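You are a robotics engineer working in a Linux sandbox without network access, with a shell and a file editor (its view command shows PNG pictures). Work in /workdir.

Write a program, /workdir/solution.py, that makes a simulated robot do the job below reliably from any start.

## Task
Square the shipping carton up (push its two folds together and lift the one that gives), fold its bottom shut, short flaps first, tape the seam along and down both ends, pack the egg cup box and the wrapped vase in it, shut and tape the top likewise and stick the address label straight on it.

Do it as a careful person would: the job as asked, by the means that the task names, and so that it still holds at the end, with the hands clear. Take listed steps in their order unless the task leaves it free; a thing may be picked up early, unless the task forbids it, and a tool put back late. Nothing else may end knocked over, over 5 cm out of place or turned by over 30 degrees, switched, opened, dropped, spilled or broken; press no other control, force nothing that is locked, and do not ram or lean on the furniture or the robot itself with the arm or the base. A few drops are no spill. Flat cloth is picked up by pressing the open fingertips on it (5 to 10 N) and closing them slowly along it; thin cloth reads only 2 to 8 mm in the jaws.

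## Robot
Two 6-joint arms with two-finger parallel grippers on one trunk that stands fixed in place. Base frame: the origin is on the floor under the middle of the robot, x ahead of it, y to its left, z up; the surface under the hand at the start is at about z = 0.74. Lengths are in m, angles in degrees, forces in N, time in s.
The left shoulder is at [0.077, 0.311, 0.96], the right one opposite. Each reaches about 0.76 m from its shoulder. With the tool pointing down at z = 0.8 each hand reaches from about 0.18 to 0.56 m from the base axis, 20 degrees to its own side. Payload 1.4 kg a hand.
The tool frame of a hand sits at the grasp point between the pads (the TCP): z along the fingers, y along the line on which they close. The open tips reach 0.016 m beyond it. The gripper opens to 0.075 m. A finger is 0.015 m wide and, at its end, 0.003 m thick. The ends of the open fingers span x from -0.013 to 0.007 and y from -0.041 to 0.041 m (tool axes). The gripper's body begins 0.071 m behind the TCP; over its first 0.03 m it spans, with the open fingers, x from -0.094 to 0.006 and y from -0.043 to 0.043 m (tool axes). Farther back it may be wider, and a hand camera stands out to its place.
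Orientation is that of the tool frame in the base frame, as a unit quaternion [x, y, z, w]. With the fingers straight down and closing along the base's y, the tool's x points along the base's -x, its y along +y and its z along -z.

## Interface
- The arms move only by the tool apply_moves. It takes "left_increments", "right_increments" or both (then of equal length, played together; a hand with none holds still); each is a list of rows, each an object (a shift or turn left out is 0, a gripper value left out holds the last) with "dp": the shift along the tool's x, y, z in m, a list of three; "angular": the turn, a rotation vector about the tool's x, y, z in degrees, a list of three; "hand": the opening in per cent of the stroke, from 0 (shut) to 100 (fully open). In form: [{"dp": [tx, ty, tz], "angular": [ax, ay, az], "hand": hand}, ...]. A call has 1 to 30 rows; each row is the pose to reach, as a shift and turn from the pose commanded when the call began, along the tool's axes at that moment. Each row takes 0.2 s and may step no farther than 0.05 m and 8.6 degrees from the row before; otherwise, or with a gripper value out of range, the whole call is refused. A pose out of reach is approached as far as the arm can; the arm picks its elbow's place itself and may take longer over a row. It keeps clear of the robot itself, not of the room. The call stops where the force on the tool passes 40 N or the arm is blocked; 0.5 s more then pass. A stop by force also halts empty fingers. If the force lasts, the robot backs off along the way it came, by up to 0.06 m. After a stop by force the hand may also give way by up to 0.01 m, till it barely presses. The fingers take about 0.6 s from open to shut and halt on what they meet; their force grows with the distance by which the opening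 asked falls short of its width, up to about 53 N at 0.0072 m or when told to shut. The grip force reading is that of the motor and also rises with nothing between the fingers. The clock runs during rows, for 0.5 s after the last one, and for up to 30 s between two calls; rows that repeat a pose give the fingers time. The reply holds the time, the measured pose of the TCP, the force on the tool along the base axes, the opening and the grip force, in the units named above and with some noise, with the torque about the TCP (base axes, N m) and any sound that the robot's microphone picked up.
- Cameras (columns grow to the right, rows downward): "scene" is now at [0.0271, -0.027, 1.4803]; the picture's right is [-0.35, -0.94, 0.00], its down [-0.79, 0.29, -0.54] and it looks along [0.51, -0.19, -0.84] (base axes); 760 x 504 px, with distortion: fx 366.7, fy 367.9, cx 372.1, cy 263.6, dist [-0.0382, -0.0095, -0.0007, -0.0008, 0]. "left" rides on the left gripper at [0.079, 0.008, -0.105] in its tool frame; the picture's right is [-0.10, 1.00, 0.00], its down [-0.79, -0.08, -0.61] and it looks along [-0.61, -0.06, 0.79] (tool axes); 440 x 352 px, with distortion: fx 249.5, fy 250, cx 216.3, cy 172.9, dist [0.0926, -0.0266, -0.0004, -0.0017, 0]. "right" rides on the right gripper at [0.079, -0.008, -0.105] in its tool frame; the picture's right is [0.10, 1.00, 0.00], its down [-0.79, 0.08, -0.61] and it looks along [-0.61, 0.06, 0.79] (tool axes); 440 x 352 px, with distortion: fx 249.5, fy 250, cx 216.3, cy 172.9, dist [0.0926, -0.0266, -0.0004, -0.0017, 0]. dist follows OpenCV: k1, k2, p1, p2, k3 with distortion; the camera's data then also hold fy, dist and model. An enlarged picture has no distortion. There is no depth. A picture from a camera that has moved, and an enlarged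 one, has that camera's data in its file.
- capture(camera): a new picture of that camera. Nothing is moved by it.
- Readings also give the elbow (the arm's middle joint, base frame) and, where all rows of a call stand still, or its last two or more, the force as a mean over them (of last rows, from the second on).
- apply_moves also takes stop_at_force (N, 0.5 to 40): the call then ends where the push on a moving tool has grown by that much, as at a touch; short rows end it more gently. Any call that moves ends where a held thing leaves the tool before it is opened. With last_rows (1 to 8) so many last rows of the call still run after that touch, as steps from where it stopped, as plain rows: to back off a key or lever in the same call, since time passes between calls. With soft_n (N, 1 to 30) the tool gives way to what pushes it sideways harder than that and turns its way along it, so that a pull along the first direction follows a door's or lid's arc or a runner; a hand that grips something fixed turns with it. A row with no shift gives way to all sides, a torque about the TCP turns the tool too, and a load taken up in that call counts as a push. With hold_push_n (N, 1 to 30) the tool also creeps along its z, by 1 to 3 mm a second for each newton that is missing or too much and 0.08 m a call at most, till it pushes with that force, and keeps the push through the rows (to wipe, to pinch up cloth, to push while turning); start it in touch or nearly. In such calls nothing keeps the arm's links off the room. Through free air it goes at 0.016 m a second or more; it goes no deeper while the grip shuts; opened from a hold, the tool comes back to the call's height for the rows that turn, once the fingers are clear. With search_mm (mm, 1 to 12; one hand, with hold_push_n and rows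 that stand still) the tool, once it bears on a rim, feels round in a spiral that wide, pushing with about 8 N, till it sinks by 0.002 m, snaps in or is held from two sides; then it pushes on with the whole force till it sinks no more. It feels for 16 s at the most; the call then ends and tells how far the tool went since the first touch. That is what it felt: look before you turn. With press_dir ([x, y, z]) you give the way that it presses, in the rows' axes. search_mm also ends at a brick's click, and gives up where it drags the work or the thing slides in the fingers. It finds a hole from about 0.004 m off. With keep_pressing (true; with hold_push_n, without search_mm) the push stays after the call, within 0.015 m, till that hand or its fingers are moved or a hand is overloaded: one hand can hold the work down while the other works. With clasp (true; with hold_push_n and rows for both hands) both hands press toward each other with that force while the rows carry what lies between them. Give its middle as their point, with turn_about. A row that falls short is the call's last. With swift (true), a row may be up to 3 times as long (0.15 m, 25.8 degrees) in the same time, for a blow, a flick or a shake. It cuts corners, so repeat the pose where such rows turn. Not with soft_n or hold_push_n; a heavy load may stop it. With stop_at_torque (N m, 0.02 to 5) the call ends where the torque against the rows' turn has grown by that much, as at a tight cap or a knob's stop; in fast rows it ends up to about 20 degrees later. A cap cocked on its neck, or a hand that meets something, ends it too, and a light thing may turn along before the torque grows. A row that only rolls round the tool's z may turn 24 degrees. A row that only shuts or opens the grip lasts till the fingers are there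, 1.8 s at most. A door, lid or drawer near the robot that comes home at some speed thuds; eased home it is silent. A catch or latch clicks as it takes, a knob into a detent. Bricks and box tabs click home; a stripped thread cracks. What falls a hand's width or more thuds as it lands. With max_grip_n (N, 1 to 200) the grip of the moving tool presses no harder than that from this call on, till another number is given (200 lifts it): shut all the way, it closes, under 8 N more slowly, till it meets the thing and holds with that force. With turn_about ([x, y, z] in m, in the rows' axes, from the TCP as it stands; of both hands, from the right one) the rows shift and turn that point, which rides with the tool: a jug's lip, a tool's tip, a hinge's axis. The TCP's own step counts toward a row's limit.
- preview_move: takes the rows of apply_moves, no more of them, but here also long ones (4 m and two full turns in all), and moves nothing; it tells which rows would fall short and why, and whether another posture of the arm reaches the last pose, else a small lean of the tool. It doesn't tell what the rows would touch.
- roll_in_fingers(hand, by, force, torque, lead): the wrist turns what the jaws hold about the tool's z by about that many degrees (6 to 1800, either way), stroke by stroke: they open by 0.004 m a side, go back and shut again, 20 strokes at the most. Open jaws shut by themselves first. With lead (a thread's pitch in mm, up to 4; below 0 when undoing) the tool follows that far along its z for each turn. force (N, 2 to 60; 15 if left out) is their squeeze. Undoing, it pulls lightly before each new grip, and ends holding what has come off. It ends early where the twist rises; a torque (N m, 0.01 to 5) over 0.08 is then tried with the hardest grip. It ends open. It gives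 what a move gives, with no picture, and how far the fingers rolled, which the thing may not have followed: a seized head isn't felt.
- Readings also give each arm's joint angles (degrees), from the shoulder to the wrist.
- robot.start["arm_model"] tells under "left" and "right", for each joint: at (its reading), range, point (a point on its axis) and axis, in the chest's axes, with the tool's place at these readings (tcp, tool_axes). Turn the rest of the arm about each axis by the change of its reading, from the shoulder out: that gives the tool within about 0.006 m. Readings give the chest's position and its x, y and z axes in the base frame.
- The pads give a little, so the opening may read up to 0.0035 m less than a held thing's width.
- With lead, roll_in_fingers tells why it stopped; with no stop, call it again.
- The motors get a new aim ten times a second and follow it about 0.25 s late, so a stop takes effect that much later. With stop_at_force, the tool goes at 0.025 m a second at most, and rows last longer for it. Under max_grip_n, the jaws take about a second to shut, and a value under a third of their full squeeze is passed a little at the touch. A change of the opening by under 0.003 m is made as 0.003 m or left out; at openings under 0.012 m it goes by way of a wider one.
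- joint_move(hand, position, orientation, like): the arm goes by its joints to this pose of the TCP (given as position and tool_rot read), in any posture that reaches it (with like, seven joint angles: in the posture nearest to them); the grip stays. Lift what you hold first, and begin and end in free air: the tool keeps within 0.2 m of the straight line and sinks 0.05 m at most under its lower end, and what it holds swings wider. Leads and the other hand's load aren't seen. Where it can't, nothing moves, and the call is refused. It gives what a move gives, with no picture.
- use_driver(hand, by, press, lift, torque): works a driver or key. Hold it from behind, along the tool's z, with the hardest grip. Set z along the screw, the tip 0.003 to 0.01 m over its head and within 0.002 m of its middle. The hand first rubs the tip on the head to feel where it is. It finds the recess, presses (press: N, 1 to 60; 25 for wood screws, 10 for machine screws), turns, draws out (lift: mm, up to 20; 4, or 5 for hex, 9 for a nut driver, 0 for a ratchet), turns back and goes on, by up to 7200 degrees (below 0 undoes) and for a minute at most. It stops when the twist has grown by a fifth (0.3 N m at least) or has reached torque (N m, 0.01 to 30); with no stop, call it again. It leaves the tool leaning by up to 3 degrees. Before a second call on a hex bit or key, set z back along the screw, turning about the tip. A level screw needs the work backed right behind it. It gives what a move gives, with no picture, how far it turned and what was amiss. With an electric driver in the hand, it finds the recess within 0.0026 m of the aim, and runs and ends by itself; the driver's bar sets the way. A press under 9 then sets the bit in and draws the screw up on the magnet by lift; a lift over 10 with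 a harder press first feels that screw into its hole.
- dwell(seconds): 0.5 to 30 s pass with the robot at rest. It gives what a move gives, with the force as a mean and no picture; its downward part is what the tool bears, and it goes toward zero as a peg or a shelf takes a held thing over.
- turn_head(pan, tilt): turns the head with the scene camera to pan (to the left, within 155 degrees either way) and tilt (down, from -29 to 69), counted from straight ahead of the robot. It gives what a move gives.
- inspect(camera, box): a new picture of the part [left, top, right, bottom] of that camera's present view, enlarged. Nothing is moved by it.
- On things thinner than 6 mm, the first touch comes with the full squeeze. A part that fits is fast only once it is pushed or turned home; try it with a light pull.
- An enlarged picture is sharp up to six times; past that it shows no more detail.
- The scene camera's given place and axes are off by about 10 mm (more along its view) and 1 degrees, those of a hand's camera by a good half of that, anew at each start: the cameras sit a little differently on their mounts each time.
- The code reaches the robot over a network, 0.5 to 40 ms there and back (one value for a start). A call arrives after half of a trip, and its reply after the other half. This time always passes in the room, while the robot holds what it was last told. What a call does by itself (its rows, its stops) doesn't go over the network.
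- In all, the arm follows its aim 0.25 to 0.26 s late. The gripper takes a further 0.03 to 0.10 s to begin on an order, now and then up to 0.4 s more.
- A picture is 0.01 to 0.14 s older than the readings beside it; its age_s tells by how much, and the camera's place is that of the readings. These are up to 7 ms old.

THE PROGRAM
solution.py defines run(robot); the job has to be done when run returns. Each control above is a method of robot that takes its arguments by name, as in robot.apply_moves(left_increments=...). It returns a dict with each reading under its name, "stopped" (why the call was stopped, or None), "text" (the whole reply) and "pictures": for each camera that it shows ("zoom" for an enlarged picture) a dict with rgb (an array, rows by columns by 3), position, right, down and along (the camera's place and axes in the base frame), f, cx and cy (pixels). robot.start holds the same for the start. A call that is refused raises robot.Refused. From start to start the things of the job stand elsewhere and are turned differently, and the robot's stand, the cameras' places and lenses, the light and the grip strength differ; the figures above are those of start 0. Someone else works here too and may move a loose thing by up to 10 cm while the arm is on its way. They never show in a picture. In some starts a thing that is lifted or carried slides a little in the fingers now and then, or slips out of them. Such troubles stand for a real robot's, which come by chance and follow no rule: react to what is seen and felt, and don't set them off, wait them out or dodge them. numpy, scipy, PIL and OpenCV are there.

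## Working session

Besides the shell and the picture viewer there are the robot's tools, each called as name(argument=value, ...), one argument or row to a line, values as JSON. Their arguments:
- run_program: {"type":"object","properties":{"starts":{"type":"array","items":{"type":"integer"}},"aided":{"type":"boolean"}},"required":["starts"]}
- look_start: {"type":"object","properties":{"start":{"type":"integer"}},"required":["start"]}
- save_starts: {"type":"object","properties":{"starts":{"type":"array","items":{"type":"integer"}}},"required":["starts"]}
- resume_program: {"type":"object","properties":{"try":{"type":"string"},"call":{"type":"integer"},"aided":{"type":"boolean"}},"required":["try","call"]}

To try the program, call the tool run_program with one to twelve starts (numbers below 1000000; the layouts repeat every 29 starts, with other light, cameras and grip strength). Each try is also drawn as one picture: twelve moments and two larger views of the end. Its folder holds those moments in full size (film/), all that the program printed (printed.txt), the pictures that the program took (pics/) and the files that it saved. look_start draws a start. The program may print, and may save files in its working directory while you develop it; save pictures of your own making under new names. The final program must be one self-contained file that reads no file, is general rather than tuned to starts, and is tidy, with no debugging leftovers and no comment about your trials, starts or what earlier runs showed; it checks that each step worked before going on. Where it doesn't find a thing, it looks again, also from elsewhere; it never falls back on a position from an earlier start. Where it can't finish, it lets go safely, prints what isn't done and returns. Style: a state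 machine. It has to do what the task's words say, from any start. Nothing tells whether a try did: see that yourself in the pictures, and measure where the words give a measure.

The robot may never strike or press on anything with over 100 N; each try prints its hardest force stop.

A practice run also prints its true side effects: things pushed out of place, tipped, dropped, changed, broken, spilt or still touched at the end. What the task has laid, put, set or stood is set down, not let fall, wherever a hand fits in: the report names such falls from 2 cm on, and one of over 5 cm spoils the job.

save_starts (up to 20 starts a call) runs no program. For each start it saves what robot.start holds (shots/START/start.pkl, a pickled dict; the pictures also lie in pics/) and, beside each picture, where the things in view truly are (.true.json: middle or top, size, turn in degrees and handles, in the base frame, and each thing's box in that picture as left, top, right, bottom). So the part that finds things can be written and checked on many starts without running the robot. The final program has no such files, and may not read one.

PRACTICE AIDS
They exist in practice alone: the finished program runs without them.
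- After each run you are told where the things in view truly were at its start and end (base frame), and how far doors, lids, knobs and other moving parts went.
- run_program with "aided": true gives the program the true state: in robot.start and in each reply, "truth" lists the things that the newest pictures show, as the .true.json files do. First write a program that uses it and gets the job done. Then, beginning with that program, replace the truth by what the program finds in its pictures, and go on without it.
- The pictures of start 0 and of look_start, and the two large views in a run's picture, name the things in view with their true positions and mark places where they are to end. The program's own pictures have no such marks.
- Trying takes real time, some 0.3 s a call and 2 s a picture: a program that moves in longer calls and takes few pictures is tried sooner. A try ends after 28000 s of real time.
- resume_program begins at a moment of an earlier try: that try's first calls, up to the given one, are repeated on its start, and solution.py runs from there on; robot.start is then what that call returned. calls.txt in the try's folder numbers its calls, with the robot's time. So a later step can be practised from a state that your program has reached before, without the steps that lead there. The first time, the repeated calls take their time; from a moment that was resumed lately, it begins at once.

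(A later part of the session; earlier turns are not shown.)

```bash
cd /workdir; cat dev/src/90_job.py dev/src/50_wares.py; cat dev/exp.py
```

```text
# ----------------------------------------------------------------------------- the state machine

class State(enum.Enum):
    SURVEY = "find the things"
    CLEAR = "move the wares out of the way"
    OPEN_UP = "push the carton open"
    SQUARE = "square the carton"
    STAND_UP = "stand the carton up"
    FOLD_SHORT = "fold the short flaps"
    FOLD_LONG = "fold the long flaps"
    TAKE_GUN = "take the tape gun"
    TAPE = "tape the seam"
    LAY_GUN = "lay the tape gun down"
    TURN_OVER = "turn the carton over"
    PACK = "pack the wares"
    LABEL = "stick the label on"
    TIDY = "put the tape gun back"
    DONE = "done"


class Job:
    """One method for each state: it looks, acts, checks the outcome and names the next state."""

    VISITS = 5
    PARKING = ((0.31, 0.58, 40), (0.42, 0.49, 40))

    def __init__(self, robot):
        self.rig = Rig(robot)
        self.eyes = Eyes(self.rig)
        self.state, self.visits = State.SURVEY, collections.Counter()
        self.bottom_up = True
        self.parked = {}

    def step(self):
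        self.visits[self.state, self.bottom_up] += 1
        try:
            self.state = getattr(self, self.state.name.lower())()
        except Trouble as trouble:
            print(f"Trouble while trying to {self.state.value}: {trouble}.")
            self.recover()

    def tries(self):
        return self.visits[self.state, self.bottom_up]

    def recover(self):
        self.rig.withdraw(*self.rig.arms)

    def survey(self):
        rig, eyes = self.rig, self.eyes
        rig.aside()
        if not calibrate(rig, eyes, eyes.find_flat()) and self.tries() < 2:
            return State.SURVEY
        rig.aside()
        self.tube = eyes.find_flat()
        eyes.note_backdrop(self.tube)
        self.gun_home = eyes.find_gun()
        self.feeder_edge = eyes.find_label().feeder_corners()[:, 1].max()
        return State.CLEAR

    def clear(self):
        rig, eyes = self.rig, self.eyes
        rig.aside(rig.left)
        items = [eyes.find_item(ware) for ware in (EGG_BOX, VASE) if ware not in self.parked]
        item = min(items, key=lambda item: norm(item.point - rig.left.base))
        place = Item(item.ware, *self.PARKING[len(self.parked)])
        grasp = take_hold(rig, eyes, item, plan_grasp)
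        if not grasp.firm:
            draw_nearer(rig)
            return State.CLEAR
        lift(rig, grasp)
        set_down(rig, grasp, place)
        seen = eyes.item_under(rig.left, place)
        if not seen or norm(seen.point - place.point) > 0.03:
            raise Trouble(f"the {item.ware.name} is not where it was laid")
        self.parked[item.ware] = seen
        return State.CLEAR if len(items) > 1 else State.OPEN_UP

    def open_up(self):
        rig, eyes = self.rig, self.eyes
        rig.rest()
        to = np.array([0.42, max(0.08, self.feeder_edge + 0.26), TABLE])
        for _ in range(8):
            flat = eyes.find_flat()
            turn, far = wrap(-90 - flat.yaw), norm(to - flat.centre)
            if abs(turn) < 4 and far < 0.015:
                break
            drag_flat(rig, flat, to, 0 if far > 0.04 and abs(turn) > 25 else np.clip(turn, -45, 45))
        else:
            raise Trouble("the carton will not be drawn into place")
        if not pop_open(rig, flat, (0.0095, 0.008, 0.011)[(self.tries() - 1) % 3]):
            return State.OPEN_UP
        self.tube = Tube(*flat.at(-0.014)[:2], flat.yaw, 55)
        return State.SQUARE

    def square(self):
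        rig, eyes = self.rig, self.eyes
        self.tube = eyes.find_tube(self.tube)
        if self.tube.angle > 80:
            return State.STAND_UP
        to = Tube(self.tube.point[0], max(0.125, self.feeder_edge + 0.29), -90, self.tube.angle)
        if self.tube.point[1] > to.point[1] + 0.03:
            shove(rig, self.tube, to)
            self.tube = eyes.find_tube(to)
        set_square(rig, self.tube, 25)
        self.tube = Tube(*self.tube.at(-0.012)[:2], self.tube.yaw, 88)
        return State.SQUARE

    def stand_up(self):
        self.box = Box(0.4, 0, -90, Box.ON_FLAPS, self.tube.angle - 90)
        stand_up(self.rig, self.tube, self.box)
        return State.FOLD_SHORT

    def bring(self, place, slide, *more):
        """Slide the standing carton to this place, unless it is there."""
        for _ in range(3):
            self.box = self.eyes.find_box(self.box)
            if self.box.near(place, 0.018, 5):
                return
            before, self.box = self.box, self.box.changed(place)
            slide(self.rig, before, place, *more)
        self.box = self.eyes.find_box(self.box)

    def fold_short(self):
        self.bring(Placed(0.412, 0.005, -90), swivel)
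        reached = fold_short_flaps(self.rig, self.box, 15)
        self.box = self.box.changed(flaps=(90, 90, 0, 0))
        return State.FOLD_LONG if reached > 125 else State.FOLD_SHORT

    def fold_long(self):
        self.bring(Placed(0.435, 0.015, -32), swivel)
        short = fold_long_flaps(self.rig, self.box, 10)
        self.box = self.box.changed(flaps=(90, 90, 53, 53))
        return State.TAKE_GUN if short < 0.02 else State.FOLD_LONG

    def take_gun(self):
        rig, eyes = self.rig, self.eyes
        self.box = eyes.find_box(self.box)
        rig.aside(rig.right)
        self.gun = eyes.find_gun()
        rig.rest(rig.right)
        tilt = handle_tilt(rig.right, self.gun)
        if not tilt:
            drag_gun(rig, self.gun, *self.pull_for(self.gun))
            return State.TAKE_GUN
        lift_gun(rig, self.gun, tilt)
        self.held = HeldGun()
        return State.TAPE

    def pull_for(self, gun):
        """The shift and turn that bring the gun's handle within reach."""
        arm = self.rig.right
        way = unit((arm.base - gun.point) * (1, 1, 0))
        for far in np.arange(0.02, 0.075, 0.01):
            turn = np.clip(wrap(yaw_of(way) + 85 - gun.yaw), -280 * far, 0)
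            if handle_tilt(arm, Gun(*(gun.point + far * way)[:2], gun.yaw + turn), room=20):
                break
        return far * way, turn

    def tape(self):
        taping = Taping(self.rig, self.box, self.held)
        taping.approach()
        self.held = taping.held = self.eyes.gun_in_hand(self.rig.right, self.held) or self.held
        taping.up_the_end()
        taping.along_the_seam()
        taping.down_the_end()
        taping.cut()
        self.box = self.box.changed(flaps=(90, 90, 90, 90))
        return State.LAY_GUN

    def lay_gun(self):
        arm, grip = self.rig.right, self.held.values[0] - HeldGun.OUT
        parts = (0,) if self.bottom_up else np.linspace(1, 0, 11)
        for place in (self.gun.toward(self.gun_home, part) for part in parts):
            tilt = handle_tilt(arm, Gun(*place.at(grip)[:2], place.yaw), 42, 8)
            if tilt:
                break
        lay_gun(self.rig, self.held, place, tilt or 46)
        return State.TURN_OVER if self.bottom_up else State.LABEL

    def turn_over(self):
        self.bring(Placed(0.43, 0.14, 20), swing, 3)
        turn_over(self.rig, self.box)
        self.box = Box(*self.box.point[:2], self.box.yaw, Box.ON_BOTTOM)
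        self.bottom_up = False
        return State.PACK

    def pack(self):
        rig, eyes = self.rig, self.eyes
        self.box = eyes.find_box(self.box)
        ware = list(self.parked)[-1]
        grasp = take_hold(rig, eyes, self.parked[ware], packing_grasp)
        lift(rig, grasp)
        lay_in(rig, grasp, self.box, -1 if len(self.parked) > 1 else 1)
        del self.parked[ware]
        return State.PACK if self.parked else State.FOLD_SHORT

    def label(self):
        rig, eyes = self.rig, self.eyes
        self.bring(Placed(0.45, 0.02, 22), swing, 4.5)
        rig.aside(rig.right)
        label = eyes.find_label()
        rig.rest(rig.right)
        roll = peel_label(rig, label)
        place = Label(*self.box.at(0, -0.02)[:2], self.box.yaw, self.box.high + 0.001)
        lay_label(rig, place, roll)
        print(vars(eyes.measure_label(place)))
        return State.TIDY

    def tidy(self):
        rig = self.rig
        rig.aside(rig.right)
        gun = self.eyes.find_gun()
        rig.rest(rig.right)
        if norm(gun.centre - self.gun_home.centre) < 0.03 and abs(wrap(gun.yaw - self.gun_home.yaw)) < 20:
            return State.DONE
        drag_gun(rig, gun, self.gun_home.point - gun.point, wrap(self.gun_home.yaw - gun.yaw))
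        return State.TIDY


def run(robot):
    job = Job(robot)
    while job.state is not State.DONE and job.tries() < Job.VISITS:
        job.step()
# ------------------------------------------------------------------------- skills: calibrating

def calibrate(rig, eyes, flat):
    """Show the flat carton to each camera and the fingertips to the head; True if all agrees."""
    sightings = Calibration(eyes, flat)
    sightings.add_carton(eyes.look(flat.centre, 0.65))
    for arm in rig.arms:
        for turn in (25, -35):
            yaw = yaw_of(flat.centre - arm.base) + turn * arm.side
            views = [Goal(at_height(flat.centre - back * heading(yaw), 0.99),
                          aim(yaw, atan2(0.35, back + 0.08) + 24), 0)
                     for back in (0.2, 0.26, 0.14, 0.32, 0.08, 0.38, 0.02)]
            rig.fly({arm: arm.first_in_reach(views)})
            picture = eyes.picture(arm)
            sightings.add_carton(picture)
            sightings.add_tip(picture, arm)
        rig.rest(arm)
    for spots in ([(0.45, 0.13, 0.97), (0.45, -0.11, 0.97)], [(0.36, 0.14, 0.86), (0.34, -0.07, 0.87)],
                  [(0.57, 0.14, 0.86), (0.56, -0.06, 0.87)], [(0.42, 0.48, 0.86), (0.52, -0.3, 0.95)]):
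        rig.fly({arm: Goal(spot, aim(yaw_of(spot - arm.base) - 45 * arm.side, 20, 90 * arm.side), at=TIP)
                 for arm, spot in zip(rig.arms, spots)})
        for arm in rig.arms:
            sightings.add_tip(eyes.look(arm.at(TIP), 0.2), arm)
    agreed = sightings.solve()
    rig.wait(0.5)
    for arm in rig.arms:
        arm.stay()
    rig.rest()
    return agreed


# ------------------------------------------------------------------------------ skills: the wares

class Grasp:
    """A grip across a ware: `along` from its middle, leaning back along it and tilted across it."""

    def __init__(self, ware, lean, tilt, along):
        self.ware, self.lean, self.tilt, self.along = ware, lean, tilt, along
        self.loose, self.firm = ware.size[1] + 0.014, abs(tilt) <= 20

    def goal(self, centre, yaw, up=0.0, width=None, tilt=None, down=0):
        """The hand's goal for the ware at this place; the lower fingertip keeps off the table."""
        tilt = self.tilt if tilt is None else tilt
        lowest = 0.005 + ((width or self.loose) / 2 + 0.003) * abs(sin(tilt)) + 0.007 * sin(self.lean)
        up += max(-0.008, lowest - self.ware.size[2] / 2)
        return Goal(centre + self.along * heading(yaw) + up * Z,
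                    rot(heading(yaw), tilt) @ aim(yaw, 90 - self.lean), width, -down * Z, TIP)


def plan_grasp(arm, item):
    """The most upright grasp of the item that the arm reaches, and the yaw of the hand."""
    choices = itertools.product(range(0, 46, 5), range(-44, 45, 4), (0, -0.02, 0.02))
    for choice in sorted(choices, key=lambda choice: choice[0] + 3 * abs(choice[1]) + 700 * abs(choice[2])):
        grasp = Grasp(item.ware, *choice)
        for yaw in sorted((item.yaw, item.yaw + 180), key=lambda yaw: abs(wrap(yaw))):
            goals = grasp.goal(item.centre, yaw), hover(grasp.goal(item.centre, yaw))
            if all(arm.room(goal.point, goal.axes, TIP) >= 4 for goal in goals):
                return grasp, yaw
    raise Trouble(f"the {item.ware.name} is out of reach")


def hover(goal):
    return Goal(goal.point + goal.axes @ (0.02, 0, -0.11), goal.axes, OPEN, at=TIP)


def take_hold(rig, eyes, item, plan):
    """Close the left hand on the item, after checking from above it that it still lies there."""
    arm = rig.left
    rig.relax()
    for _ in range(4):
        grasp, yaw = plan(arm, item)
        rig.fly({arm: hover(grasp.goal(item.centre, yaw))})
        rig.settle(arm)
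        seen = eyes.item_under(arm, item)
        if not seen:
            raise Trouble(f"the {item.ware.name} is no longer there")
        if norm(seen.point - item.point) < 0.015 and abs(wrap(seen.yaw - yaw, 180)) < 6:
            break
        item = seen
    else:
        raise Trouble(f"the {item.ware.name} keeps moving")
    centre = (item.centre + seen.centre) / 2
    above = grasp.goal(centre, yaw, width=OPEN)
    above.point = above.point - 0.045 * above.axes[:, 2]
    rig.move({arm: above}, speed=0.1)
    rig.settle(arm)
    rig.track({arm: grasp.goal(centre, yaw, width=OPEN)}, speed=0.05)
    if arm.lag() @ arm.axes[:, 2] > 0.015:
        raise Trouble(f"the fingers landed on the {item.ware.name}")
    rig.move({arm: grasp.goal(centre, yaw, width=grasp.loose)})
    rig.settle(arm)
    rig.jaws(arm, 0, force=20 if grasp.firm else 6)
    check_held(arm, item.ware)
    return grasp


def lift(rig, grasp):
    arm = rig.left
    arm.weight = 1
    rig.go(arm, arm.aimed() + 0.07 * Z - 0.04 * arm.wanted[1][:, 2], speed=0.1)
    check_held(arm, grasp.ware)


def draw_nearer(rig):
    """Slide what the left hand holds toward its shoulder and let go of it."""
    arm = rig.left
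    way = unit((arm.base - arm.position) * (1, 1, 0))
    rig.track(*[{arm: Goal(arm.aimed() + far * way, push=0.7 * way - Z)} for far in (0.03, 0.06, 0.09)],
              speed=0.05, bearing=True)
    rig.jaws(arm, OPEN)
    rig.relax()
    rig.move({arm: hover(Goal(arm.aimed(TIP), arm.wanted[1]))}, speed=0.1)


def check_held(arm, ware):
    if not ware.size[2] - 0.008 < arm.width < OPEN - 0.004:
        raise Trouble(f"the {ware.name} is not in the hand")


def set_down(rig, grasp, place):
    """Lay the held ware on the table as `place` lies."""
    arm = rig.left

    def over(up, **more):
        return {arm: grasp.goal(place.centre, place.yaw, up, tilt=grasp.tilt / 2, **more)}

    rig.fly(over(0.09))
    check_held(arm, grasp.ware)
    rig.track(over(0.025), speed=0.1)
    arm.weight = 0
    rig.track(over(0, down=1), speed=0.04)
    rig.jaws(arm, OPEN)
    rig.move({arm: hover(over(0)[arm])}, speed=0.1)


def packing_grasp(arm, item):
    """The grasp that fits into the carton with the ware."""
    return Grasp(item.ware, 15, 0, 0.015), item.yaw - 180 * round((item.yaw - 30) / 180)


def lay_in(rig, grasp, box, side):
    """Lay the held ware on the carton's floor, along the long wall on this side."""
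    arm, (_, width, high) = rig.left, grasp.ware.size
    rig.fly({arm: Goal([0.38, 0.38, 0.98], aim(box.yaw, 90 - grasp.lean))})
    axes = rot(box.ex, 11 * side) @ aim(box.yaw, 90 - grasp.lean)

    def over(up, down=0):
        across = side * (0.056 - width / 2 - 0.11 * max(up - 0.04, 0))
        return {arm: Goal(box.at(0.021, across, 0.02 + high / 2 + up), axes, push=-down * Z)}

    rig.fly(over(0.195))
    rig.settle(arm)
    check_held(arm, grasp.ware)
    rig.track(over(0.14), over(0.08), speed=0.08)
    rig.settle(arm)
    rig.track(over(0.025), speed=0.04)
    arm.weight = 0
    rig.move(over(0, down=3), speed=0.03)
    if arm.lag()[2] < -0.03:
        arm.weight = 1
        raise Trouble(f"the {grasp.ware.name} does not go down into the carton")
    rig.jaws(arm, arm.width + 0.012)
    rig.move(over(0.06), speed=0.06)
    rig.move(over(0.195), speed=0.1)
    rig.rest(arm)


"dev driver: checkpoints, trace, snapshots"
import sys, time, glob, traceback, json
import prog
from prog import *
from harness import *
CFG=json.load(open('/workdir/dev/cfg.json'))
def short(T):
    o=[]; g=lambda n:T.get('shipping carton '+n)
    for n,t in sorted(T.items()):
        if 'now' in t and ('left wall' in n or 'flap' in n and abs(t['now'])>4): o.append(''.join(w[0] for w in n.split()[2:4])+'=%d'%t['now'])
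    t=T.get('shipping carton')
    if t: o.append('front %s %d/%d'%(np.round(t['centre'],3).tolist(),t['yaw'],t['tilt']))
    return ' '.join(o)
def true_box(T):
    l,r=(np.array(T[f'shipping carton {s} wall']['centre']) for s in('left','right')); return (l+r)/2,yaw_of(r-l)
def run(robot):
    px=Proxy(robot); job=None; tr=open('trace.txt','w',buffering=1); T=px.truth
    if robot.start.get('time_s',0)>0:
        key=(robot.start['time_s'],list(robot.start['left_position']))
        for f in sorted(glob.glob('/workdir/runs/*/ck*.state'),reverse=True):
            if f.endswith('_%.1f.state'%key[0]):
                k,n,t,j=pickle.load(open(f,'rb'))
                if np.allclose(k[1],key[1],atol=1e-3): job=j; px.n=n; T.update(t); job.rig.robot=px; print('resumed',f[14:]); break
        assert job
    else: job=Job(px)
    rig,eyes=job.rig,job.eyes
    fresh=Job(px)
    for o,f in ((job,fresh),(rig,fresh.rig),(eyes,fresh.eyes),*zip(rig.arms,fresh.rig.arms)):
        for k,v in vars(f).items(): vars(o).setdefault(k,v)
    def snap(name,P=None,size=0.6):
        if P is None: P=np.array([0.43,0.04,0.85])
        if eyes.pan is None: return
        old=px.last; Eyes.look(eyes,P,size); cv2.imwrite(f's{px.n:03d}_{name}.png',px.last['pictures']['zoom']['rgb'][:,:,::-1])
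    move=Rig.move
    def traced(self,*legs,**k):
        fr=[f for f in traceback.extract_stack()[:-1] if f.filename.endswith(('prog.py','<string>'))]; fr=[f for f in fr if f.filename=='<string>' or f.lineno>Path.row.__code__.co_firstlineno+20] or fr
        try: move(self,*legs,**k)
        finally:
            f=fr[-1]; s=f'{px.n} {f.name}:{f.lineno}'
            for a in rig.arms:
                gs=[leg[a] for leg in legs if a in leg]
                if gs:
                    at=gs[-1].at; s+=f" | {a.name[0]} {np.round(a.at(at),3).tolist()} d{np.round(-a.lag(at)*1000).astype(int).tolist()} r{angle_between(a.axes,a.wanted[1]):.0f} F{np.round(px.last.get(a.name+'_ft_force',0)).astype(int).tolist()} w{a.width*1000:.1f}"
            s=s.replace(', ',',')
            if f.name in CFG['snap']:
                c=CFG['snap'][f.name]; a=[a for a in rig.arms if any(a in leg for leg in legs)][-1]
                snap(f'{f.name[:8]}{f.lineno}',a.position if c[0]=='hand' else np.array(c[0]),c[1]); s+=' :: '+short(T)+''.join(f" {n[:5]} {np.round(T[n]['centre'],3).tolist()} {T[n]['yaw']:.0f}/{T[n]['tilt']}" for n in c[2:] if n in T)
            print(s,file=tr)
    Rig.move=traced
    def watch(name,show):
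        f=getattr(Eyes,name)
        def g(self,*a,**k):
            r=f(self,*a,**k)
            try: s=show(r) if r is not None else None
            except KeyError: s=''
            print(px.n,name,r is not None and hasattr(r,'point') and (np.round(r.point[:2],3).tolist(),round(r.yaw)),s,file=tr); return r
        setattr(Eyes,name,g)
    def err(n,p,yaw,per=360): t=T[n]; return f"err {((p-t['centre'])[:2]*1000).round().tolist()} {wrap(yaw-t['yaw'],per):.1f}"
    for n in('find_flat','find_tube'): watch(n,lambda r:f'angle {r.angle:.0f} '+err('shipping carton',r.at(0.1),r.yaw)+' '+short(T))
    for n in('find_item','item_under'): watch(n,lambda r:r.ware.name+' '+err(r.ware.name,r.point,r.yaw,180))
    watch('find_label',lambda r:err('address label',r.point,r.yaw-90)); watch('find_gun',lambda r:err('red tape gun',r.at(0.035,0.009),r.yaw+180))
    watch('find_box',lambda r:f'skew {r.skew:.0f} flaps {np.round(r.flaps).tolist()} '+(f"err {((r.point-true_box(T)[0])[:2]*1000).round().tolist()} {wrap(r.yaw-true_box(T)[1],180):.1f} "+short(T) if T else ''))
    def true_held():
        t=T['red tape gun']; a=rig.right; h,c=(a.axes.T@(np.array(p)-a.position) for p in(t['handles'][0],t['centre'])); d=c-h
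        sw=atan2(-d[2],d[0]); l=rot(Y,sw).T@h; return f"true out {l[0]+0.129:.3f} deep {h[2]+(l[0])*sin(sw):.3f} swing {sw:.0f}"
    watch('gun_in_hand',lambda r:str(np.round(r.values,3))+true_held())
    watch('measure_label',lambda r:err('address label',r.point,r.yaw-90))
    if CFG.get('script'):
        env=dict(globals(),**locals())
        try: exec(open('/workdir/dev/'+CFG['script']).read(),env)
        except Exception: print(''.join(traceback.format_exc().splitlines(True)[-7:]))
        return
    t0=time.time(); line=''
    try:
      while job.state is not State.DONE and job.tries()<CFG.get('visits',Job.VISITS):
        name=job.state.name+('' if job.bottom_up else '2')
        if name==CFG.get('stop') and line: break
        if line or not px.n:
          if px.n:
            rig.wait(0.5); rig.robot=None
            pickle.dump(((px.last['time_s'],list(px.last['left_position'])),px.n,T,job),open(f"ck{px.n:03d}_{name}_{px.last['time_s']:.1f}.state",'wb')); rig.robot=px
        print('==',name,px.n,file=tr); line+=f' {name}@{px.n}'
        job.step()
        if CFG.get('film'): snap(name,None,0.7)
    finally:
        print(line,'->',job.state.name,px.n,f'{time.time()-t0:.0f}s',short(T))
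        if CFG.get("away",0): px.turn_head(pan=150,tilt=-20); px.capture(camera='scene')
```

```bash
cd /workdir; cat dev/src/55_square.py; ls runs | tail -5; tail -60 runs/109_start0/trace.txt | cut -c1-220
```

```text
# ---------------------------------------------------------------------------- skills: squaring up

def drag_flat(rig, flat, to, turn):
    """Press two fingertips on the flat carton, slide its middle to `to` and turn it by `turn`."""
    def spot(arm, part):
        return flat.centre + part * (to - flat.centre) + 0.085 * arm.side * heading(90 + turn * (part - 0.5))

    def tips(part, up=0.0, press=0, pull=0.0):
        return {arm: Goal(spot(arm, part) + (0.011 + up) * Z, aim(yaw_of(spot(arm, 0.5) - arm.base), 62), 0,
                          press * (pull * unit(spot(arm, part + 0.1) - spot(arm, part)) - Z), TIP)
                for arm in rig.arms}

    rig.fly(tips(0, 0.06))
    rig.move(tips(0, 0.02))
    rig.settle(*rig.arms)
    rig.move(tips(0), tips(0, 0, 7), speed=0.04)
    strokes = int(np.ceil(max(norm(to - flat.centre) / 0.04, abs(turn) / 15)))
    rig.track(*[tips(part, 0, 7, 0.35) for part in np.linspace(0, 1, strokes + 1)[1:]],
              tips(1, 0, 7, 0.2), speed=0.06, bearing=True)
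    rig.relax()
    rig.move(tips(1), tips(1, 0.06), speed=0.08)
    rig.rest()


def upper_fold(low_fold, tube, angle):
    """Where the fold that gives is at this opening, given the one that stays on the table."""
    return low_fold + (LONG + 0.002 + 0.142 * cos(angle)) * tube.ex + (0.002 + 0.142 * sin(angle)) * Z


def diagonal(tube, angle, torque):
    """The push on the upper fold, toward the lower one, that opens the tube with this torque."""
    way = -unit(upper_fold(0, tube, angle))
    return way * torque / (SHORT * norm(np.cross(cos(angle) * tube.ex + sin(angle) * Z, way)))


def pop_open(rig, flat, hinge):
    """Push the two folds together, lift the one that gives, and bend the tube past square.

    The flat tube buckles only if each fold is touched at its hinge; that of the fold that gives is
    taken to be `hinge` high.  One right finger stands on the table and the other parts from it, up
    a slope that meets the fold at that height.  Returns whether the tube opened.
    """
    left, right = rig.arms
    heel, width = np.array([0, 0.003, 0.016]), 0.012

    def edge(side):
        return np.array([0, side * (width / 2 + 0.0035), 0.016])

    def stop(point, pitch=54, push=(0, 0, 0)):
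        return Goal(point, frame(cos(pitch) * flat.ex - sin(pitch) * Z, x=-flat.ey), 0, push, heel)

    def pusher(point, lean=16, angle=0, push=(0, 0, 0), side=-1):
        return Goal(point, rot(flat.ey, lean) @ aim(flat.yaw + 90, 87 - angle / 4), width, push, edge(side))

    def squeeze(angle, lean, push):
        backing = -0.9 * push * (1, 1, 0) - 8 * Z
        return {left: stop(low - 0.002 * flat.ex, np.interp(angle, (40, 95), (54, 33)), backing),
                right: pusher(upper_fold(low, flat, angle), lean, angle, push, 1)}

    def pressing(angle, lean, force):
        return squeeze(angle, lean, -force * unit(upper_fold(0, flat, angle)))

    def span():
        return norm(right.at(edge(1)) - left.at(heel))

    low, foot = flat.at(-0.011), flat.at(LONG + SHORT + 0.026)
    rig.fly({left: stop(low + 0.06 * Z), right: pusher(foot + 0.08 * Z)})
    rig.move({left: stop(low + 0.02 * Z), right: pusher(foot + 0.02 * Z)})
    rig.settle(left, right)
    rig.move({left: stop(low), right: pusher(foot)},
             {left: stop(low, push=-8 * Z), right: pusher(foot, push=-4 * Z)}, speed=0.03)
    foot, low = right.at(edge(-1)), flat.at((left.at(heel) - flat.point) @ flat.ex)
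    gap = (foot - low) @ flat.ex - LONG - SHORT - 0.005
    lean, width = atan2(hinge, gap), np.hypot(hinge, gap) - 0.003
    rig.move({right: pusher(foot, lean, push=-4 * Z)})
    rig.move(pressing(3, lean, 5), pressing(12, 20, 6), speed=0.04)
    if span() > LONG + SHORT - 0.015:
        rig.move(pressing(25, 27, 7), pressing(25, 27, 23), speed=0.05, turn=15)
        rig.move(pressing(31, 24, 17), pressing(38, 20, 12), pressing(48, 16, 9), speed=0.04)
    opened = span() < LONG + SHORT - 0.02 and right.position[2] > TABLE + 0.09
    if opened:
        rig.track(*[squeeze(angle, 22 - angle / 7, diagonal(flat, angle, 0.42)) for angle in range(58, 110, 10)],
                  speed=0.08, bearing=True)
        rig.relax()
        rig.move(*[squeeze(angle, 10, diagonal(flat, angle, torque))
                   for angle, torque in ((90, 0.25), (75, 0.12), (60, 0))], speed=0.08)
    else:
        rig.move(pressing(20, 16, 5), pressing(7, 16, 4), pressing(7, 16, 0), speed=0.05)
    rig.move({left: Goal(left.aimed() - 0.04 * flat.ex + 0.03 * Z),
              right: Goal(right.aimed() + 0.02 * flat.ex + 0.03 * Z)}, speed=0.06)
    rig.move({left: Goal(left.aimed() - 0.03 * flat.ex + 0.08 * Z),
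              right: Goal(right.aimed() + 0.015 * flat.ex + 0.04 * Z)})
    rig.rest()
    return opened


def shove(rig, tube, to):
    """Push the lying tube along with the open fingers on its lower fold till it lies as `to` does."""
    arm = rig.left

    def fingers(place, along, up=0.012):
        return {arm: Goal(place.at(along, 0, up), aim(place.yaw, 60, 180), OPEN, at=TIP)}

    rig.fly(fingers(tube, -0.05, 0.1))
    rig.move(fingers(tube, -0.02))
    rig.settle(arm)
    rig.track(*[fingers(tube.toward(to, part), 0.003) for part in (0, 0.15, 0.4, 0.7, 1)], speed=0.07)
    rig.move(fingers(to, -0.05, 0.06))
    rig.rest(arm)


def set_square(rig, tube, hold):
    """Fold the tube over as far as it goes and hold it there, so that it springs back to square."""
    left, right = rig.arms
    edge, low = np.array([-0.003, 0.003, 0.016]), tube.at(-0.012)

    def stop(back=0.0, up=0.0, down=0):
        return Goal(low - back * tube.ex + up * Z, rot(tube.ey, -58) @ aim(tube.yaw + 90, 62), 0, -down * Z, edge)

    def fork(angle, effort=1.0, off=0.0):
        """The open fingers astride the upper fold; they part as it widens."""
        inward = -cos(angle / 2) * tube.ex - sin(angle / 2) * Z
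        steep = min(88, 42 + 1.5 * (angle - 100))
        way = -unit(upper_fold(0, tube, angle)) if angle < 100 else -cos(steep) * tube.ex - sin(steep) * Z
        torque = effort * min(0.45, 0.009 * max(angle - tube.angle, 0) + 0.05)
        push = way * torque / (SHORT * norm(np.cross(cos(angle) * tube.ex + sin(angle) * Z, way)))
        return Goal(upper_fold(low, tube, angle) + (0.025 * cos(angle / 2) - off) * inward,
                    rot(tube.ey, 90 - angle / 2) @ aim(tube.yaw + 90, 78), 0.05 * sin(angle / 2), push, TIP)

    before = fork(tube.angle, 0, 0.07)
    rig.fly({left: stop(0.03, 0.06), right: Goal(before.point + 0.05 * Z, before.axes, before.width, at=TIP)})
    rig.move({left: stop(0.003, 0.015), right: before})
    rig.settle(left, right)
    rig.move({left: stop()}, {left: stop(down=8)}, speed=0.03)
    rig.move({right: fork(tube.angle)}, speed=0.05)
    rig.move(*[{right: fork(angle)} for angle in np.linspace(tube.angle, 118, 8)[1:]], speed=0.06)
    rig.move({right: fork(126), left: stop(0.002, 0.004)}, {right: fork(132), left: stop(0.07, 0.01)},
             {right: fork(137), left: stop(0.13, 0.03)}, speed=0.1)
    rig.go(right, push=-20 * Z - 1.5 * tube.ex, at=TIP)
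    rig.wait(hold)
    rig.move(*[{right: fork(angle, effort)} for angle, effort in ((132, 0.6), (120, 0.3), (105, 0))],
             {right: fork(95, 0, 0.07)}, speed=0.08)
    rig.rest()


def stand_up(rig, tube, to):
    """Pinch the upper bottom flap and tip the tube onto its top flaps, to stand as `to` does."""
    arm = rig.right
    start = tube.at(LONG / 2 + SHORT * cos(tube.angle) + 0.018, -0.105)
    end = to.at(0.018, SHORT / 2 + 0.001)

    def tipped(angle, bend, up=0.0):
        turn = wrap(to.yaw - tube.yaw) * angle / 90
        point = start + (end - start) * angle / 90 + (0.269 * sin(32.1 + angle) + up) * Z
        return Goal(point, rot(-heading(tube.yaw + turn), angle + bend) @ aim(tube.yaw + turn + 135, 0, -90))

    pinch = tipped(0, 22, 0.006)
    rig.fly({arm: Goal(pinch.point - 0.06 * tube.ey + 0.06 * tube.ex + 0.058 * Z,
                       rot(-tube.ex, 12) @ pinch.axes, 0.045)})
    rig.go(arm, pinch.point - 0.045 * tube.ey + 0.03 * tube.ex + 0.013 * Z, rot(-tube.ex, 8) @ pinch.axes)
    rig.settle(arm)
    rig.move({arm: pinch}, speed=0.06)
    rig.settle(arm)
    rig.jaws(arm, 0, force=25)
    check_pinched(arm)
    arm.weight = 0.6
    rig.move(*[{arm: tipped(angle, max(12, 22 - angle / 3))} for angle in (10, 20, 30, 45, 60, 75, 90)],
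             speed=0.08, turn=25)
    arm.weight = 0
    rig.move({arm: tipped(90, 0, -0.003)}, speed=0.04)
    rig.jaws(arm, 0.038)
    rig.go(arm, arm.aimed() - 0.07 * arm.wanted[1][:, 2])
    rig.rest(arm)


def check_pinched(arm):
    if not 0.0008 < arm.width < 0.012:
        raise Trouble(f"the {arm.name} fingers missed the flap")


105_start0
106_start0
107_start0
108_start0
109_start0
339 up_the_end:1770 | r [0.476,-0.022,0.924] d[-10,-3,-8] r3 F[2,1,0] w21.8
340 roll:1734 | r [0.466,-0.017,0.924] d[-6,-6,-9] r2 F[3,0,0] w21.8
341 roll:1734 | r [0.452,-0.005,0.924] d[-5,-3,-8] r2 F[3,0,1] w21.8
342 roll:1734 | r [0.439,0.004,0.924] d[-4,-3,-9] r1 F[1,1,0] w21.8
343 unhold:1745 | l [0.383,0.044,0.983] d[4,-3,8] r2 F[0,0,-1] w45.2
344 along_the_seam:1777 | l [0.573,0.167,0.977] d[2,4,-2] r1 F[-4,-1,-1] w0.0
345 roll:1734 | r [0.417,0.021,0.922] d[-5,1,-1] r1 F[1,1,1] w21.8
346 roll:1734 | r [0.396,0.035,0.922] d[-5,1,-2] r1 F[1,1,2] w21.8
347 roll:1734 | r [0.378,0.045,0.921] d[-2,-2,-3] r1 F[0,0,2] w21.8
348 roll:1734 | r [0.359,0.059,0.92] d[-1,0,-4] r1 F[0,0,3] w21.8
349 hold:1739 | l [0.481,-0.007,0.991] d[-2,-2,-6] r1 F[2,-2,1] w0.0
350 hold:1740 | l [0.478,0.005,1.004] d[0,0,-3] r1 F[2,0,0] w0.0
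351 hold:1740 | l [0.477,0.005,1.01] d[0,0,3] r0 F[3,-1,1] w0.0
352 hold:1739 | l [0.479,-0.005,0.969] d[-4,1,7] r0 F[1,0,1] w0.0
353 hold:1740 | l [0.48,0.004,0.975] d[2,-2,3] r1 F[0,-1,1] w0.0
354 hold:1740 | l [0.478,0.005,0.971] d[0,0,-1] r0 F[-1,0,-1] w0.0
355 hold:1741 | l [0.49,-0.011,0.928] d[0,0,0] r0 F[-1,0,2] w0.0
356 recover:1942 | l [0.485,0.001,0.938] d[0,-1,0] r0 F[-1,2,1] w0.0
357 recover:1942 | r [0.259,0.139,1.078] d[0,0,2] r0 F[1,-1,-4] w21.8
358 recover:1942 | l [0.473,0.023,0.96] d[-1,1,-7] r1 F[2,-1,0] w0.0
359 recover:1942 | l [0.469,0.035,1.055] d[1,-2,-4] r1 F[-1,0,0] w0.0
360 recover:1942 | l [0.328,0.362,1.007] d[-2,2,7] r1 F[1,-1,1] w0.0 | r [0.328,-0.36,0.998] d[-2,0,-2] r0 F[1,0,-5] w21.8
== TAPE 364
365 hold:1739 | l [0.385,0.042,0.994] d[-3,0,-3] r1 F[-2,2,-1] w44.7
366 hold:1740 | l [0.38,0.048,1.008] d[0,0,-1] r0 F[-2,0,-1] w44.7
367 hold:1739 | l [0.386,0.044,0.958] d[-2,3,-4] r1 F[0,0,1] w44.7
368 hold:1740 | l [0.381,0.046,0.974] d[2,-1,-1] r0 F[1,-1,0] w44.7
369 hold:1741 | l [0.341,0.079,0.862] d[-47,37,-60] r16 F[0,-1,0] w44.7
370 recover:1942 | l [0.335,0.082,0.877] d[0,0,1] r0 F[0,0,0] w44.7
371 recover:1942 | r [0.328,-0.359,1.0] d[0,0,0] r0 F[0,1,-4] w21.8
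372 recover:1942 | l [0.325,0.087,0.914] d[0,-1,0] r0 F[-1,1,-1] w44.7
373 recover:1942 | r [0.31,-0.362,1.034] d[0,0,0] r0 F[0,1,-5] w21.8
374 recover:1942 | l [0.319,0.09,1.013] d[2,-2,1] r1 F[0,0,-1] w44.7
375 recover:1942 | l [0.327,0.362,1.001] d[-3,2,1] r1 F[1,0,1] w44.7 | r [0.329,-0.361,0.997] d[-1,-1,-3] r1 F[-1,-1,-3] w21.8
== TAPE 377
378 hold:1739 | l [0.386,0.039,0.994] d[-3,-2,-3] r0 F[-1,1,-1] w44.7
379 hold:1740 | l [0.38,0.048,1.007] d[0,1,-3] r0 F[-1,0,-1] w44.7
380 hold:1739 | l [0.387,0.045,0.96] d[-1,4,-2] r1 F[1,0,0] w44.7
381 hold:1740 | l [0.382,0.045,0.975] d[3,-2,1] r1 F[1,-2,0] w44.7
382 hold:1740 | l [0.381,0.047,0.974] d[1,0,-1] r1 F[2,-1,1] w44.7
383 hold:1741 | l [0.337,0.085,0.857] d[-52,44,-65] r17 F[0,0,0] w44.7
384 recover:1942 | l [0.331,0.089,0.872] d[0,1,0] r0 F[0,0,0] w44.7
385 recover:1942 | r [0.329,-0.361,0.996] d[0,0,0] r0 F[-1,1,-4] w21.8
386 recover:1942 | l [0.321,0.093,0.908] d[1,0,-1] r0 F[0,1,-1] w44.7
387 recover:1942 | r [0.314,-0.363,1.03] d[1,0,-1] r0 F[-1,0,-4] w21.8
388 recover:1942 | l [0.315,0.096,1.009] d[2,-1,1] r1 F[0,0,-1] w44.7
389 recover:1942 | l [0.328,0.361,1.003] d[-2,1,3] r1 F[1,0,0] w44.7 | r [0.328,-0.361,0.999] d[-2,-1,-1] r1 F[0,-1,-3] w21.8
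== TAPE 391
392 hold:1739 | l [0.387,0.043,0.993] d[-2,1,-4] r1 F[-2,1,0] w44.7
393 hold:1740 | l [0.38,0.048,1.008] d[0,1,-1] r0 F[-2,1,-2] w44.7
394 hold:1739 | l [0.387,0.044,0.959] d[-1,2,-3] r1 F[0,0,1] w44.7
395 hold:1740 | l [0.383,0.045,0.974] d[3,-2,-1] r1 F[2,0,0] w44.7
396 hold:1740 | l [0.381,0.045,0.975] d[1,-2,1] r1 F[2,-1,1] w44.7
397 hold:1741 | l [0.337,0.081,0.859] d[-51,39,-63] r17 F[0,0,1] w44.7
398 recover:1942 | l [0.331,0.085,0.874] d[-1,1,0] r0 F[0,0,0] w44.7
399 recover:1942 | r [0.328,-0.362,0.998] d[-1,-1,0] r0 F[0,0,-4] w21.8
400 recover:1942 | l [0.321,0.09,0.911] d[0,0,-1] r1 F[0,0,-1] w44.7
401 recover:1942 | r [0.312,-0.365,1.033] d[0,-1,-1] r0 F[0,1,-5] w21.8
402 recover:1942 | l [0.316,0.093,1.01] d[2,0,0] r1 F[0,1,-1] w44.7
403 recover:1942 | l [0.33,0.36,1.002] d[0,0,2] r1 F[0,0,1] w44.7 | r [0.329,-0.361,0.998] d[-1,-1,-2] r1 F[0,-1,-4] w21.8
```

```bash
cd /workdir; grep -n "def " dev/steps1.py dev/steps3.py | head -40; sed -n '/^def tape_start/,/^def take_label/p' dev/steps3.py | head -80; grep -n -A28 "def hold_seam\|def tape_down\|def tape_along" dev/steps1.py | head -120; grep -n -B1 -A3 "^355\|#355" runs/109_start0/texts.txt | head -20
```

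```text
dev/steps1.py:2:def pose(b):
dev/steps1.py:9:def park(b,*hs):
dev/steps1.py:11:def swivel(b,to,yaw_to):
dev/steps1.py:13:    def on(t,dz=0,grip=None):
dev/steps1.py:20:def long_flaps(b,hold=10,dbg=True):
dev/steps1.py:22:    def on(x,z,f=0):
dev/steps1.py:28:    def rep(t='l'):
dev/steps1.py:40:def hold(b,s,M,grip,side=0,f=14):
dev/steps1.py:44:def unhold(b):
dev/steps1.py:46:def tape_start(b,rep):
dev/steps1.py:53:def tape_end(b,rep):
dev/steps1.py:58:def tape_down(b,rep,al=52):
dev/steps1.py:69:def taping_report(b):
dev/steps1.py:71:    def rep(t):
dev/steps1.py:75:def cut(b,rep):
dev/steps1.py:83:def gun_home(b):
dev/steps1.py:90:def twist(b,to,yaw_to,f=3):
dev/steps1.py:92:    def on(t,dz=0,f=0):
dev/steps1.py:101:def clasp(c,yaw,pitch,g,gap=0,f=0,b=None,half=0.0745):
dev/steps1.py:106:def turn_over(b,to=(0.43,0.0),f=9,g=32,dbg=True):
dev/steps1.py:109:    def rep(t):
dev/steps1.py:112:    def side(p,yaw,gap=0,f=0): return {k:Goal(p+k.sg*(0.0765+gap)*heading(yaw+90),aim(yaw-58*k.sg,40),0,push=-k.sg*f*heading(yaw+90),at=TIP) for k in(L,R)}
dev/steps3.py:2:def tape_start(b,rep,depth=0.05):
dev/steps3.py:14:def tape_down(b,rep,al=55,depth=0.068):
dev/steps3.py:26:def label_frame(b):
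dev/steps3.py:28:def take_label(b,pitch=45,roll=90,deep=0.014):
dev/steps3.py:39:def stick_label(b,pitch=35):
dev/steps3.py:41:    def rep(t): b.snap(t,T+0.03*Z,0.3); print(t,b.tr('address label'))
dev/steps3.py:53:def pop(b,pitchL=50,leans=(18,0),forces=(12,16,20),lift=0.025):
dev/steps3.py:62:    def both(f,dz,lean):
dev/steps3.py:64:    def rep(t):
def tape_start(b,rep,depth=0.05):
    L,R=b.L,b.R; c,ex,ey,top,yaw=b.mem['box']; at,where=taper(b); W=0.1155
    b.move({R:at(0.155,0.04)},swing=True,speed=0.15); b.settle(R); b.track({R:at(0.145,-depth)},speed=0.08); b.settle(R)
    b.move({R:at(W,-depth)},{R:at(W,-depth,0,4)},speed=0.03); wall=where()[0][0]
    b.track({R:at(wall,-depth,0,4.5)},bearing=True); rep('wall'); wall=where()[0][0]
    for z in np.r_[np.linspace(-depth,-0.012,4)[1:],np.arange(-0.007,0.04,0.005)]:
        b.track({R:at(wall,z,0,4.5)},speed=0.03,bearing=True); rep('up')
        if where()[0][0]<wall-0.008: break
    else: raise RuntimeError('no edge')
    s,z,_=where()[0]; s=min(s,wall-0.028); z=max(z,0.0125)
    b.move({R:at(s,z)},{R:at(s-0.003,z,0,0,3)},{R:at(s-0.008,z,0,0,7)},speed=0.03); rep('over')
    b.track(*[{R:at(k,z,0,0,7)} for k in np.linspace(s-0.008,0.015,4)[1:]],speed=0.04,bearing=True); rep('half')
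def tape_down(b,rep,al=55,depth=0.068):
    L,R=b.L,b.R; c,ex,ey,top,yaw=b.mem['box']; at,where=taper(b)
    s,z0,_=where()[0]; z=z0
    b.move({R:at(s,z0,al,0,4)})
    while z>z0-0.009 and s>-0.16:
        s-=0.006; b.track({R:at(s,z0,al,0,4)},speed=0.03,bearing=True); z=where()[0][1]
    s=where()[0][0]; rep('drop')
    b.move({R:at(s-0.003,z0-0.02,al,0,2)},{R:at(s-0.003,z0-0.03,al,-1,1)},speed=0.03); rep('below')
    b.move({R:at(s-0.003,z0-0.033,al,-4.5)},speed=0.03); rep('turned'); s,z,_=where()[0]
    if z>z0-0.02: print('climbed'); return
    for k in np.linspace(z,z0-0.0125-depth,5)[1:]: b.track({R:at(s,k,al+3,-5)},speed=0.03,bearing=True); rep('down')
    b.mem['end']=where()[0]
def label_frame(b):
    t=b.truth['address label']; a=heading(t['yaw']+90); return np.array(t['centre']),a,np.cross(Z,a),t['yaw']+90
def take_label(b,pitch=45,roll=90,deep=0.014):
58:def tape_down(b,rep,al=52):
59-    L,R=b.L,b.R; c,ex,ey,top,yaw=b.mem['box']; at,where=taper(b)
60-    s,z0,_=where()[0]; z=z0
61-    b.move({R:at(s,z0,al,0,4)})
62-    while z>z0-0.009 and s>-0.16:
63-        s-=0.006; b.track({R:at(s,z0,al,0,4)},speed=0.03,bearing=True); z=where()[0][1]
64-    s=where()[0][0]; rep('drop')
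65-    b.move({R:at(s-0.003,z0-0.02,al,0,2)},{R:at(s-0.003,z0-0.03,al,-1,1)},speed=0.03); rep('below')
66-    b.move({R:at(s-0.003,z0-0.033,al,-4.5)},speed=0.03); rep('turned'); s,z,_=where()[0]
67-    if z>z0-0.02: print('climbed'); return
68-    b.track(*[{R:at(s,k,al+3,-5)} for k in np.linspace(z,z0-0.075,3)[1:]],speed=0.03,bearing=True); rep('down'); b.mem['end']=where()[0]
69-def taping_report(b):
70-    R=b.R; c,ex,ey,top,yaw=b.mem['box']; at,where=taper(b)
71-    def rep(t):
72-        b.snap(t,c+0.16*Z,0.5); d=R.at(roller_in_hand(b)[0])-c; c2=pose(b)
73-        print(t,*where(),'true',np.round([d@ex,d[2]+TABLE-top,d@ey],3),R.pushing().round(1),c2[0][:2],round(c2[4]))
74-    return rep
75-def cut(b,rep):
76-    L,R=b.L,b.R; at,where=taper(b); s,z,_=b.mem['end']; keep=R.bias.copy()
77-    for a in(46,39,32,25):
78-        b.track({R:at(s,z,a,-5)},speed=0.03,turn=15,bearing=True)
79-        if 'snap' in b.last.get('text',''): break
80-    print('cut at',a); R.bias=keep
81-    b.move({R:at(s,z,a)},{R:at(s-0.04,z+0.01,a)},speed=0.04); unhold(b); b.go(L,L.wp+0.15*Y+0.04*Z); park(b,L)
82-    b.move({R:at(s-0.04,0.06,20)},speed=0.1)
83-def gun_home(b):
84-    R=b.R; p,M=b.mem['gun_home']; R.bias*=0
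85-    b.fly(R,[0.45,-0.3,1.1],gun_pose(30,0)); b.fly(R,p+0.08*Z-0.06*M[:,2],M); b.settle(R); b.snap('carry',p,0.5)
86-    b.go(R,p+0.06*Z,speed=0.04); b.show(R); b.snap('edge',p,0.5); b.jaws(R,0,max_grip_n=8); R.weight=1.5
26-345 heard: rip, rip
27:355 stops so far: 1
28:355 stopped in row 8 (left hand): the arm was blocked (hand on something outside); the commanded pose is now the measured one
29-360 heard: snap
```

```bash
cd /workdir; sed -n 40,57p dev/steps1.py; sed -n 1,40p runs/109_start0/texts.txt | cut -c1-200; grep -n "hold:1741" runs/109_start0/trace.txt | head -2
```

```text
def hold(b,s,M,grip,side=0,f=14):
    L=b.L; c,ex,ey,top,yaw=b.mem['box']; p=c+s*ex+side*ey; p[2]=top+0.003
    b.move({L:Goal(p+0.075*Z,M,grip,at=TIP)},speed=0.15); b.settle(L)
    b.go(L,p+0.04*Z,at=TIP); b.settle(L); b.go(L,p+0.015*Z,at=TIP,speed=0.05); b.go(L,p,at=TIP,push=-f*Z,speed=0.04)
def unhold(b):
    L=b.L; b.go(L,at=TIP); b.go(L,L.wp+0.04*Z); L.bias*=0
def tape_start(b,rep):
    L,R=b.L,b.R; c,ex,ey,top,yaw=b.mem['box']; at,where=taper(b); W=0.1155
    b.move({R:at(0.15,0.04)},swing=True,speed=0.15); b.settle(R); b.track({R:at(0.14,-0.055)},speed=0.08); b.settle(R); rep('before')
    b.move({R:at(W,-0.055)},{R:at(W,-0.055,0,5)},speed=0.03); rep('wall')
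    b.track({R:at(W,-0.03,0,5)},{R:at(W,-0.008,0,5)},speed=0.03,bearing=True); rep('up')
    b.move({R:at(W,0.002,0,4.5)},{R:at(0.112,0.01,0,3)},{R:at(0.1,0.0125,0,1,0.5)},{R:at(0.09,0.0125,0,0,3)},{R:at(0.085,0.0125,0,0,7)},speed=0.03); rep('over')
    b.track(*[{R:at(s,0.0125,0,0,7)} for s in(0.06,0.035,0.015)],speed=0.04,bearing=True); rep('half')
def tape_end(b,rep):
    L,R=b.L,b.R; c,ex,ey,top,yaw=b.mem['box']; at,where=taper(b); W=0.1155
    unhold(b); b.go(L,c+0.2*ey+0.04*ex+(top-TABLE+0.06)*Z,aim(-65,40),0,at=TIP)
    b.track(*[{R:at(s,0.0125,a,0,7)} for s,a in((-0.01,12),(-0.035,25),(-0.06,38),(-0.085,50))],speed=0.04,turn=20,bearing=True); rep('roll')
    hold(b,0.055,aim(-65,40),0,0.01); rep('held')
172 time_s: 221.7
172 left_position: [0.3249, 0.36, 0.9955]
172 left_tool_rot: [0.065, 0.954, -0.015, 0.291]
172 left_ft_force: [-0.5, 0.4, -0.5]
172 left_wrist_torque: [0.0, -0.05, -0.03]
172 left_width: 0.0
172 left_grasp_force: 40.6
172 left_joint angles: [-17.6, -20.2, 0.0, 120.9, 47.9, 76.6, -21.6]
172 left_elbow: [-0.008, 0.279, 1.2081]
172 right_position: [0.2736, -0.0595, 0.9259]
172 right_tool_rot: [0.726, -0.459, 0.051, -0.51]
172 right_ft_force: [2.2, 1.0, 0.3]
172 right_wrist_torque: [0.01, 0.04, 0.02]
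172 right_width: 0.0454
172 right_grasp_force: 0.1
172 right_joint angles: [58.0, -24.0, 0.0, 162.5, -20.0, 95.4, -60.5]
172 right_elbow: [0.014, -0.374, 1.2008]
172 right joints allow a turn about the tool's z of: [190.0, -50.0]
172 chest position: [-0.0003, -0.0003, 0.9602]
172 chest axes: [[1.0, 0.0, 0.0], [0.0, 1.0, 0.0], [0.0, 0.0, 1.0]]
172 head pan, tilt: [0.0, 57.0]
180 left_mean force: [-0.25, -0.24, -1.0]
180 right_mean force: [-0.03, 0.66, 0.63]
189 left joints allow a turn about the tool's z of: [60.0, -180.0]
334 heard: rip
345 heard: rip, rip
355 stops so far: 1
355 stopped in row 8 (left hand): the arm was blocked (hand on something outside); the commanded pose is now the measured one
360 heard: snap
144:323 hold:1741 | l [0.391,0.04,0.924] d[2,-1,2] r1 F[-1,1,17] w44.7
176:355 hold:1741 | l [0.49,-0.011,0.928] d[0,0,0] r0 F[-1,0,2] w0.0
```

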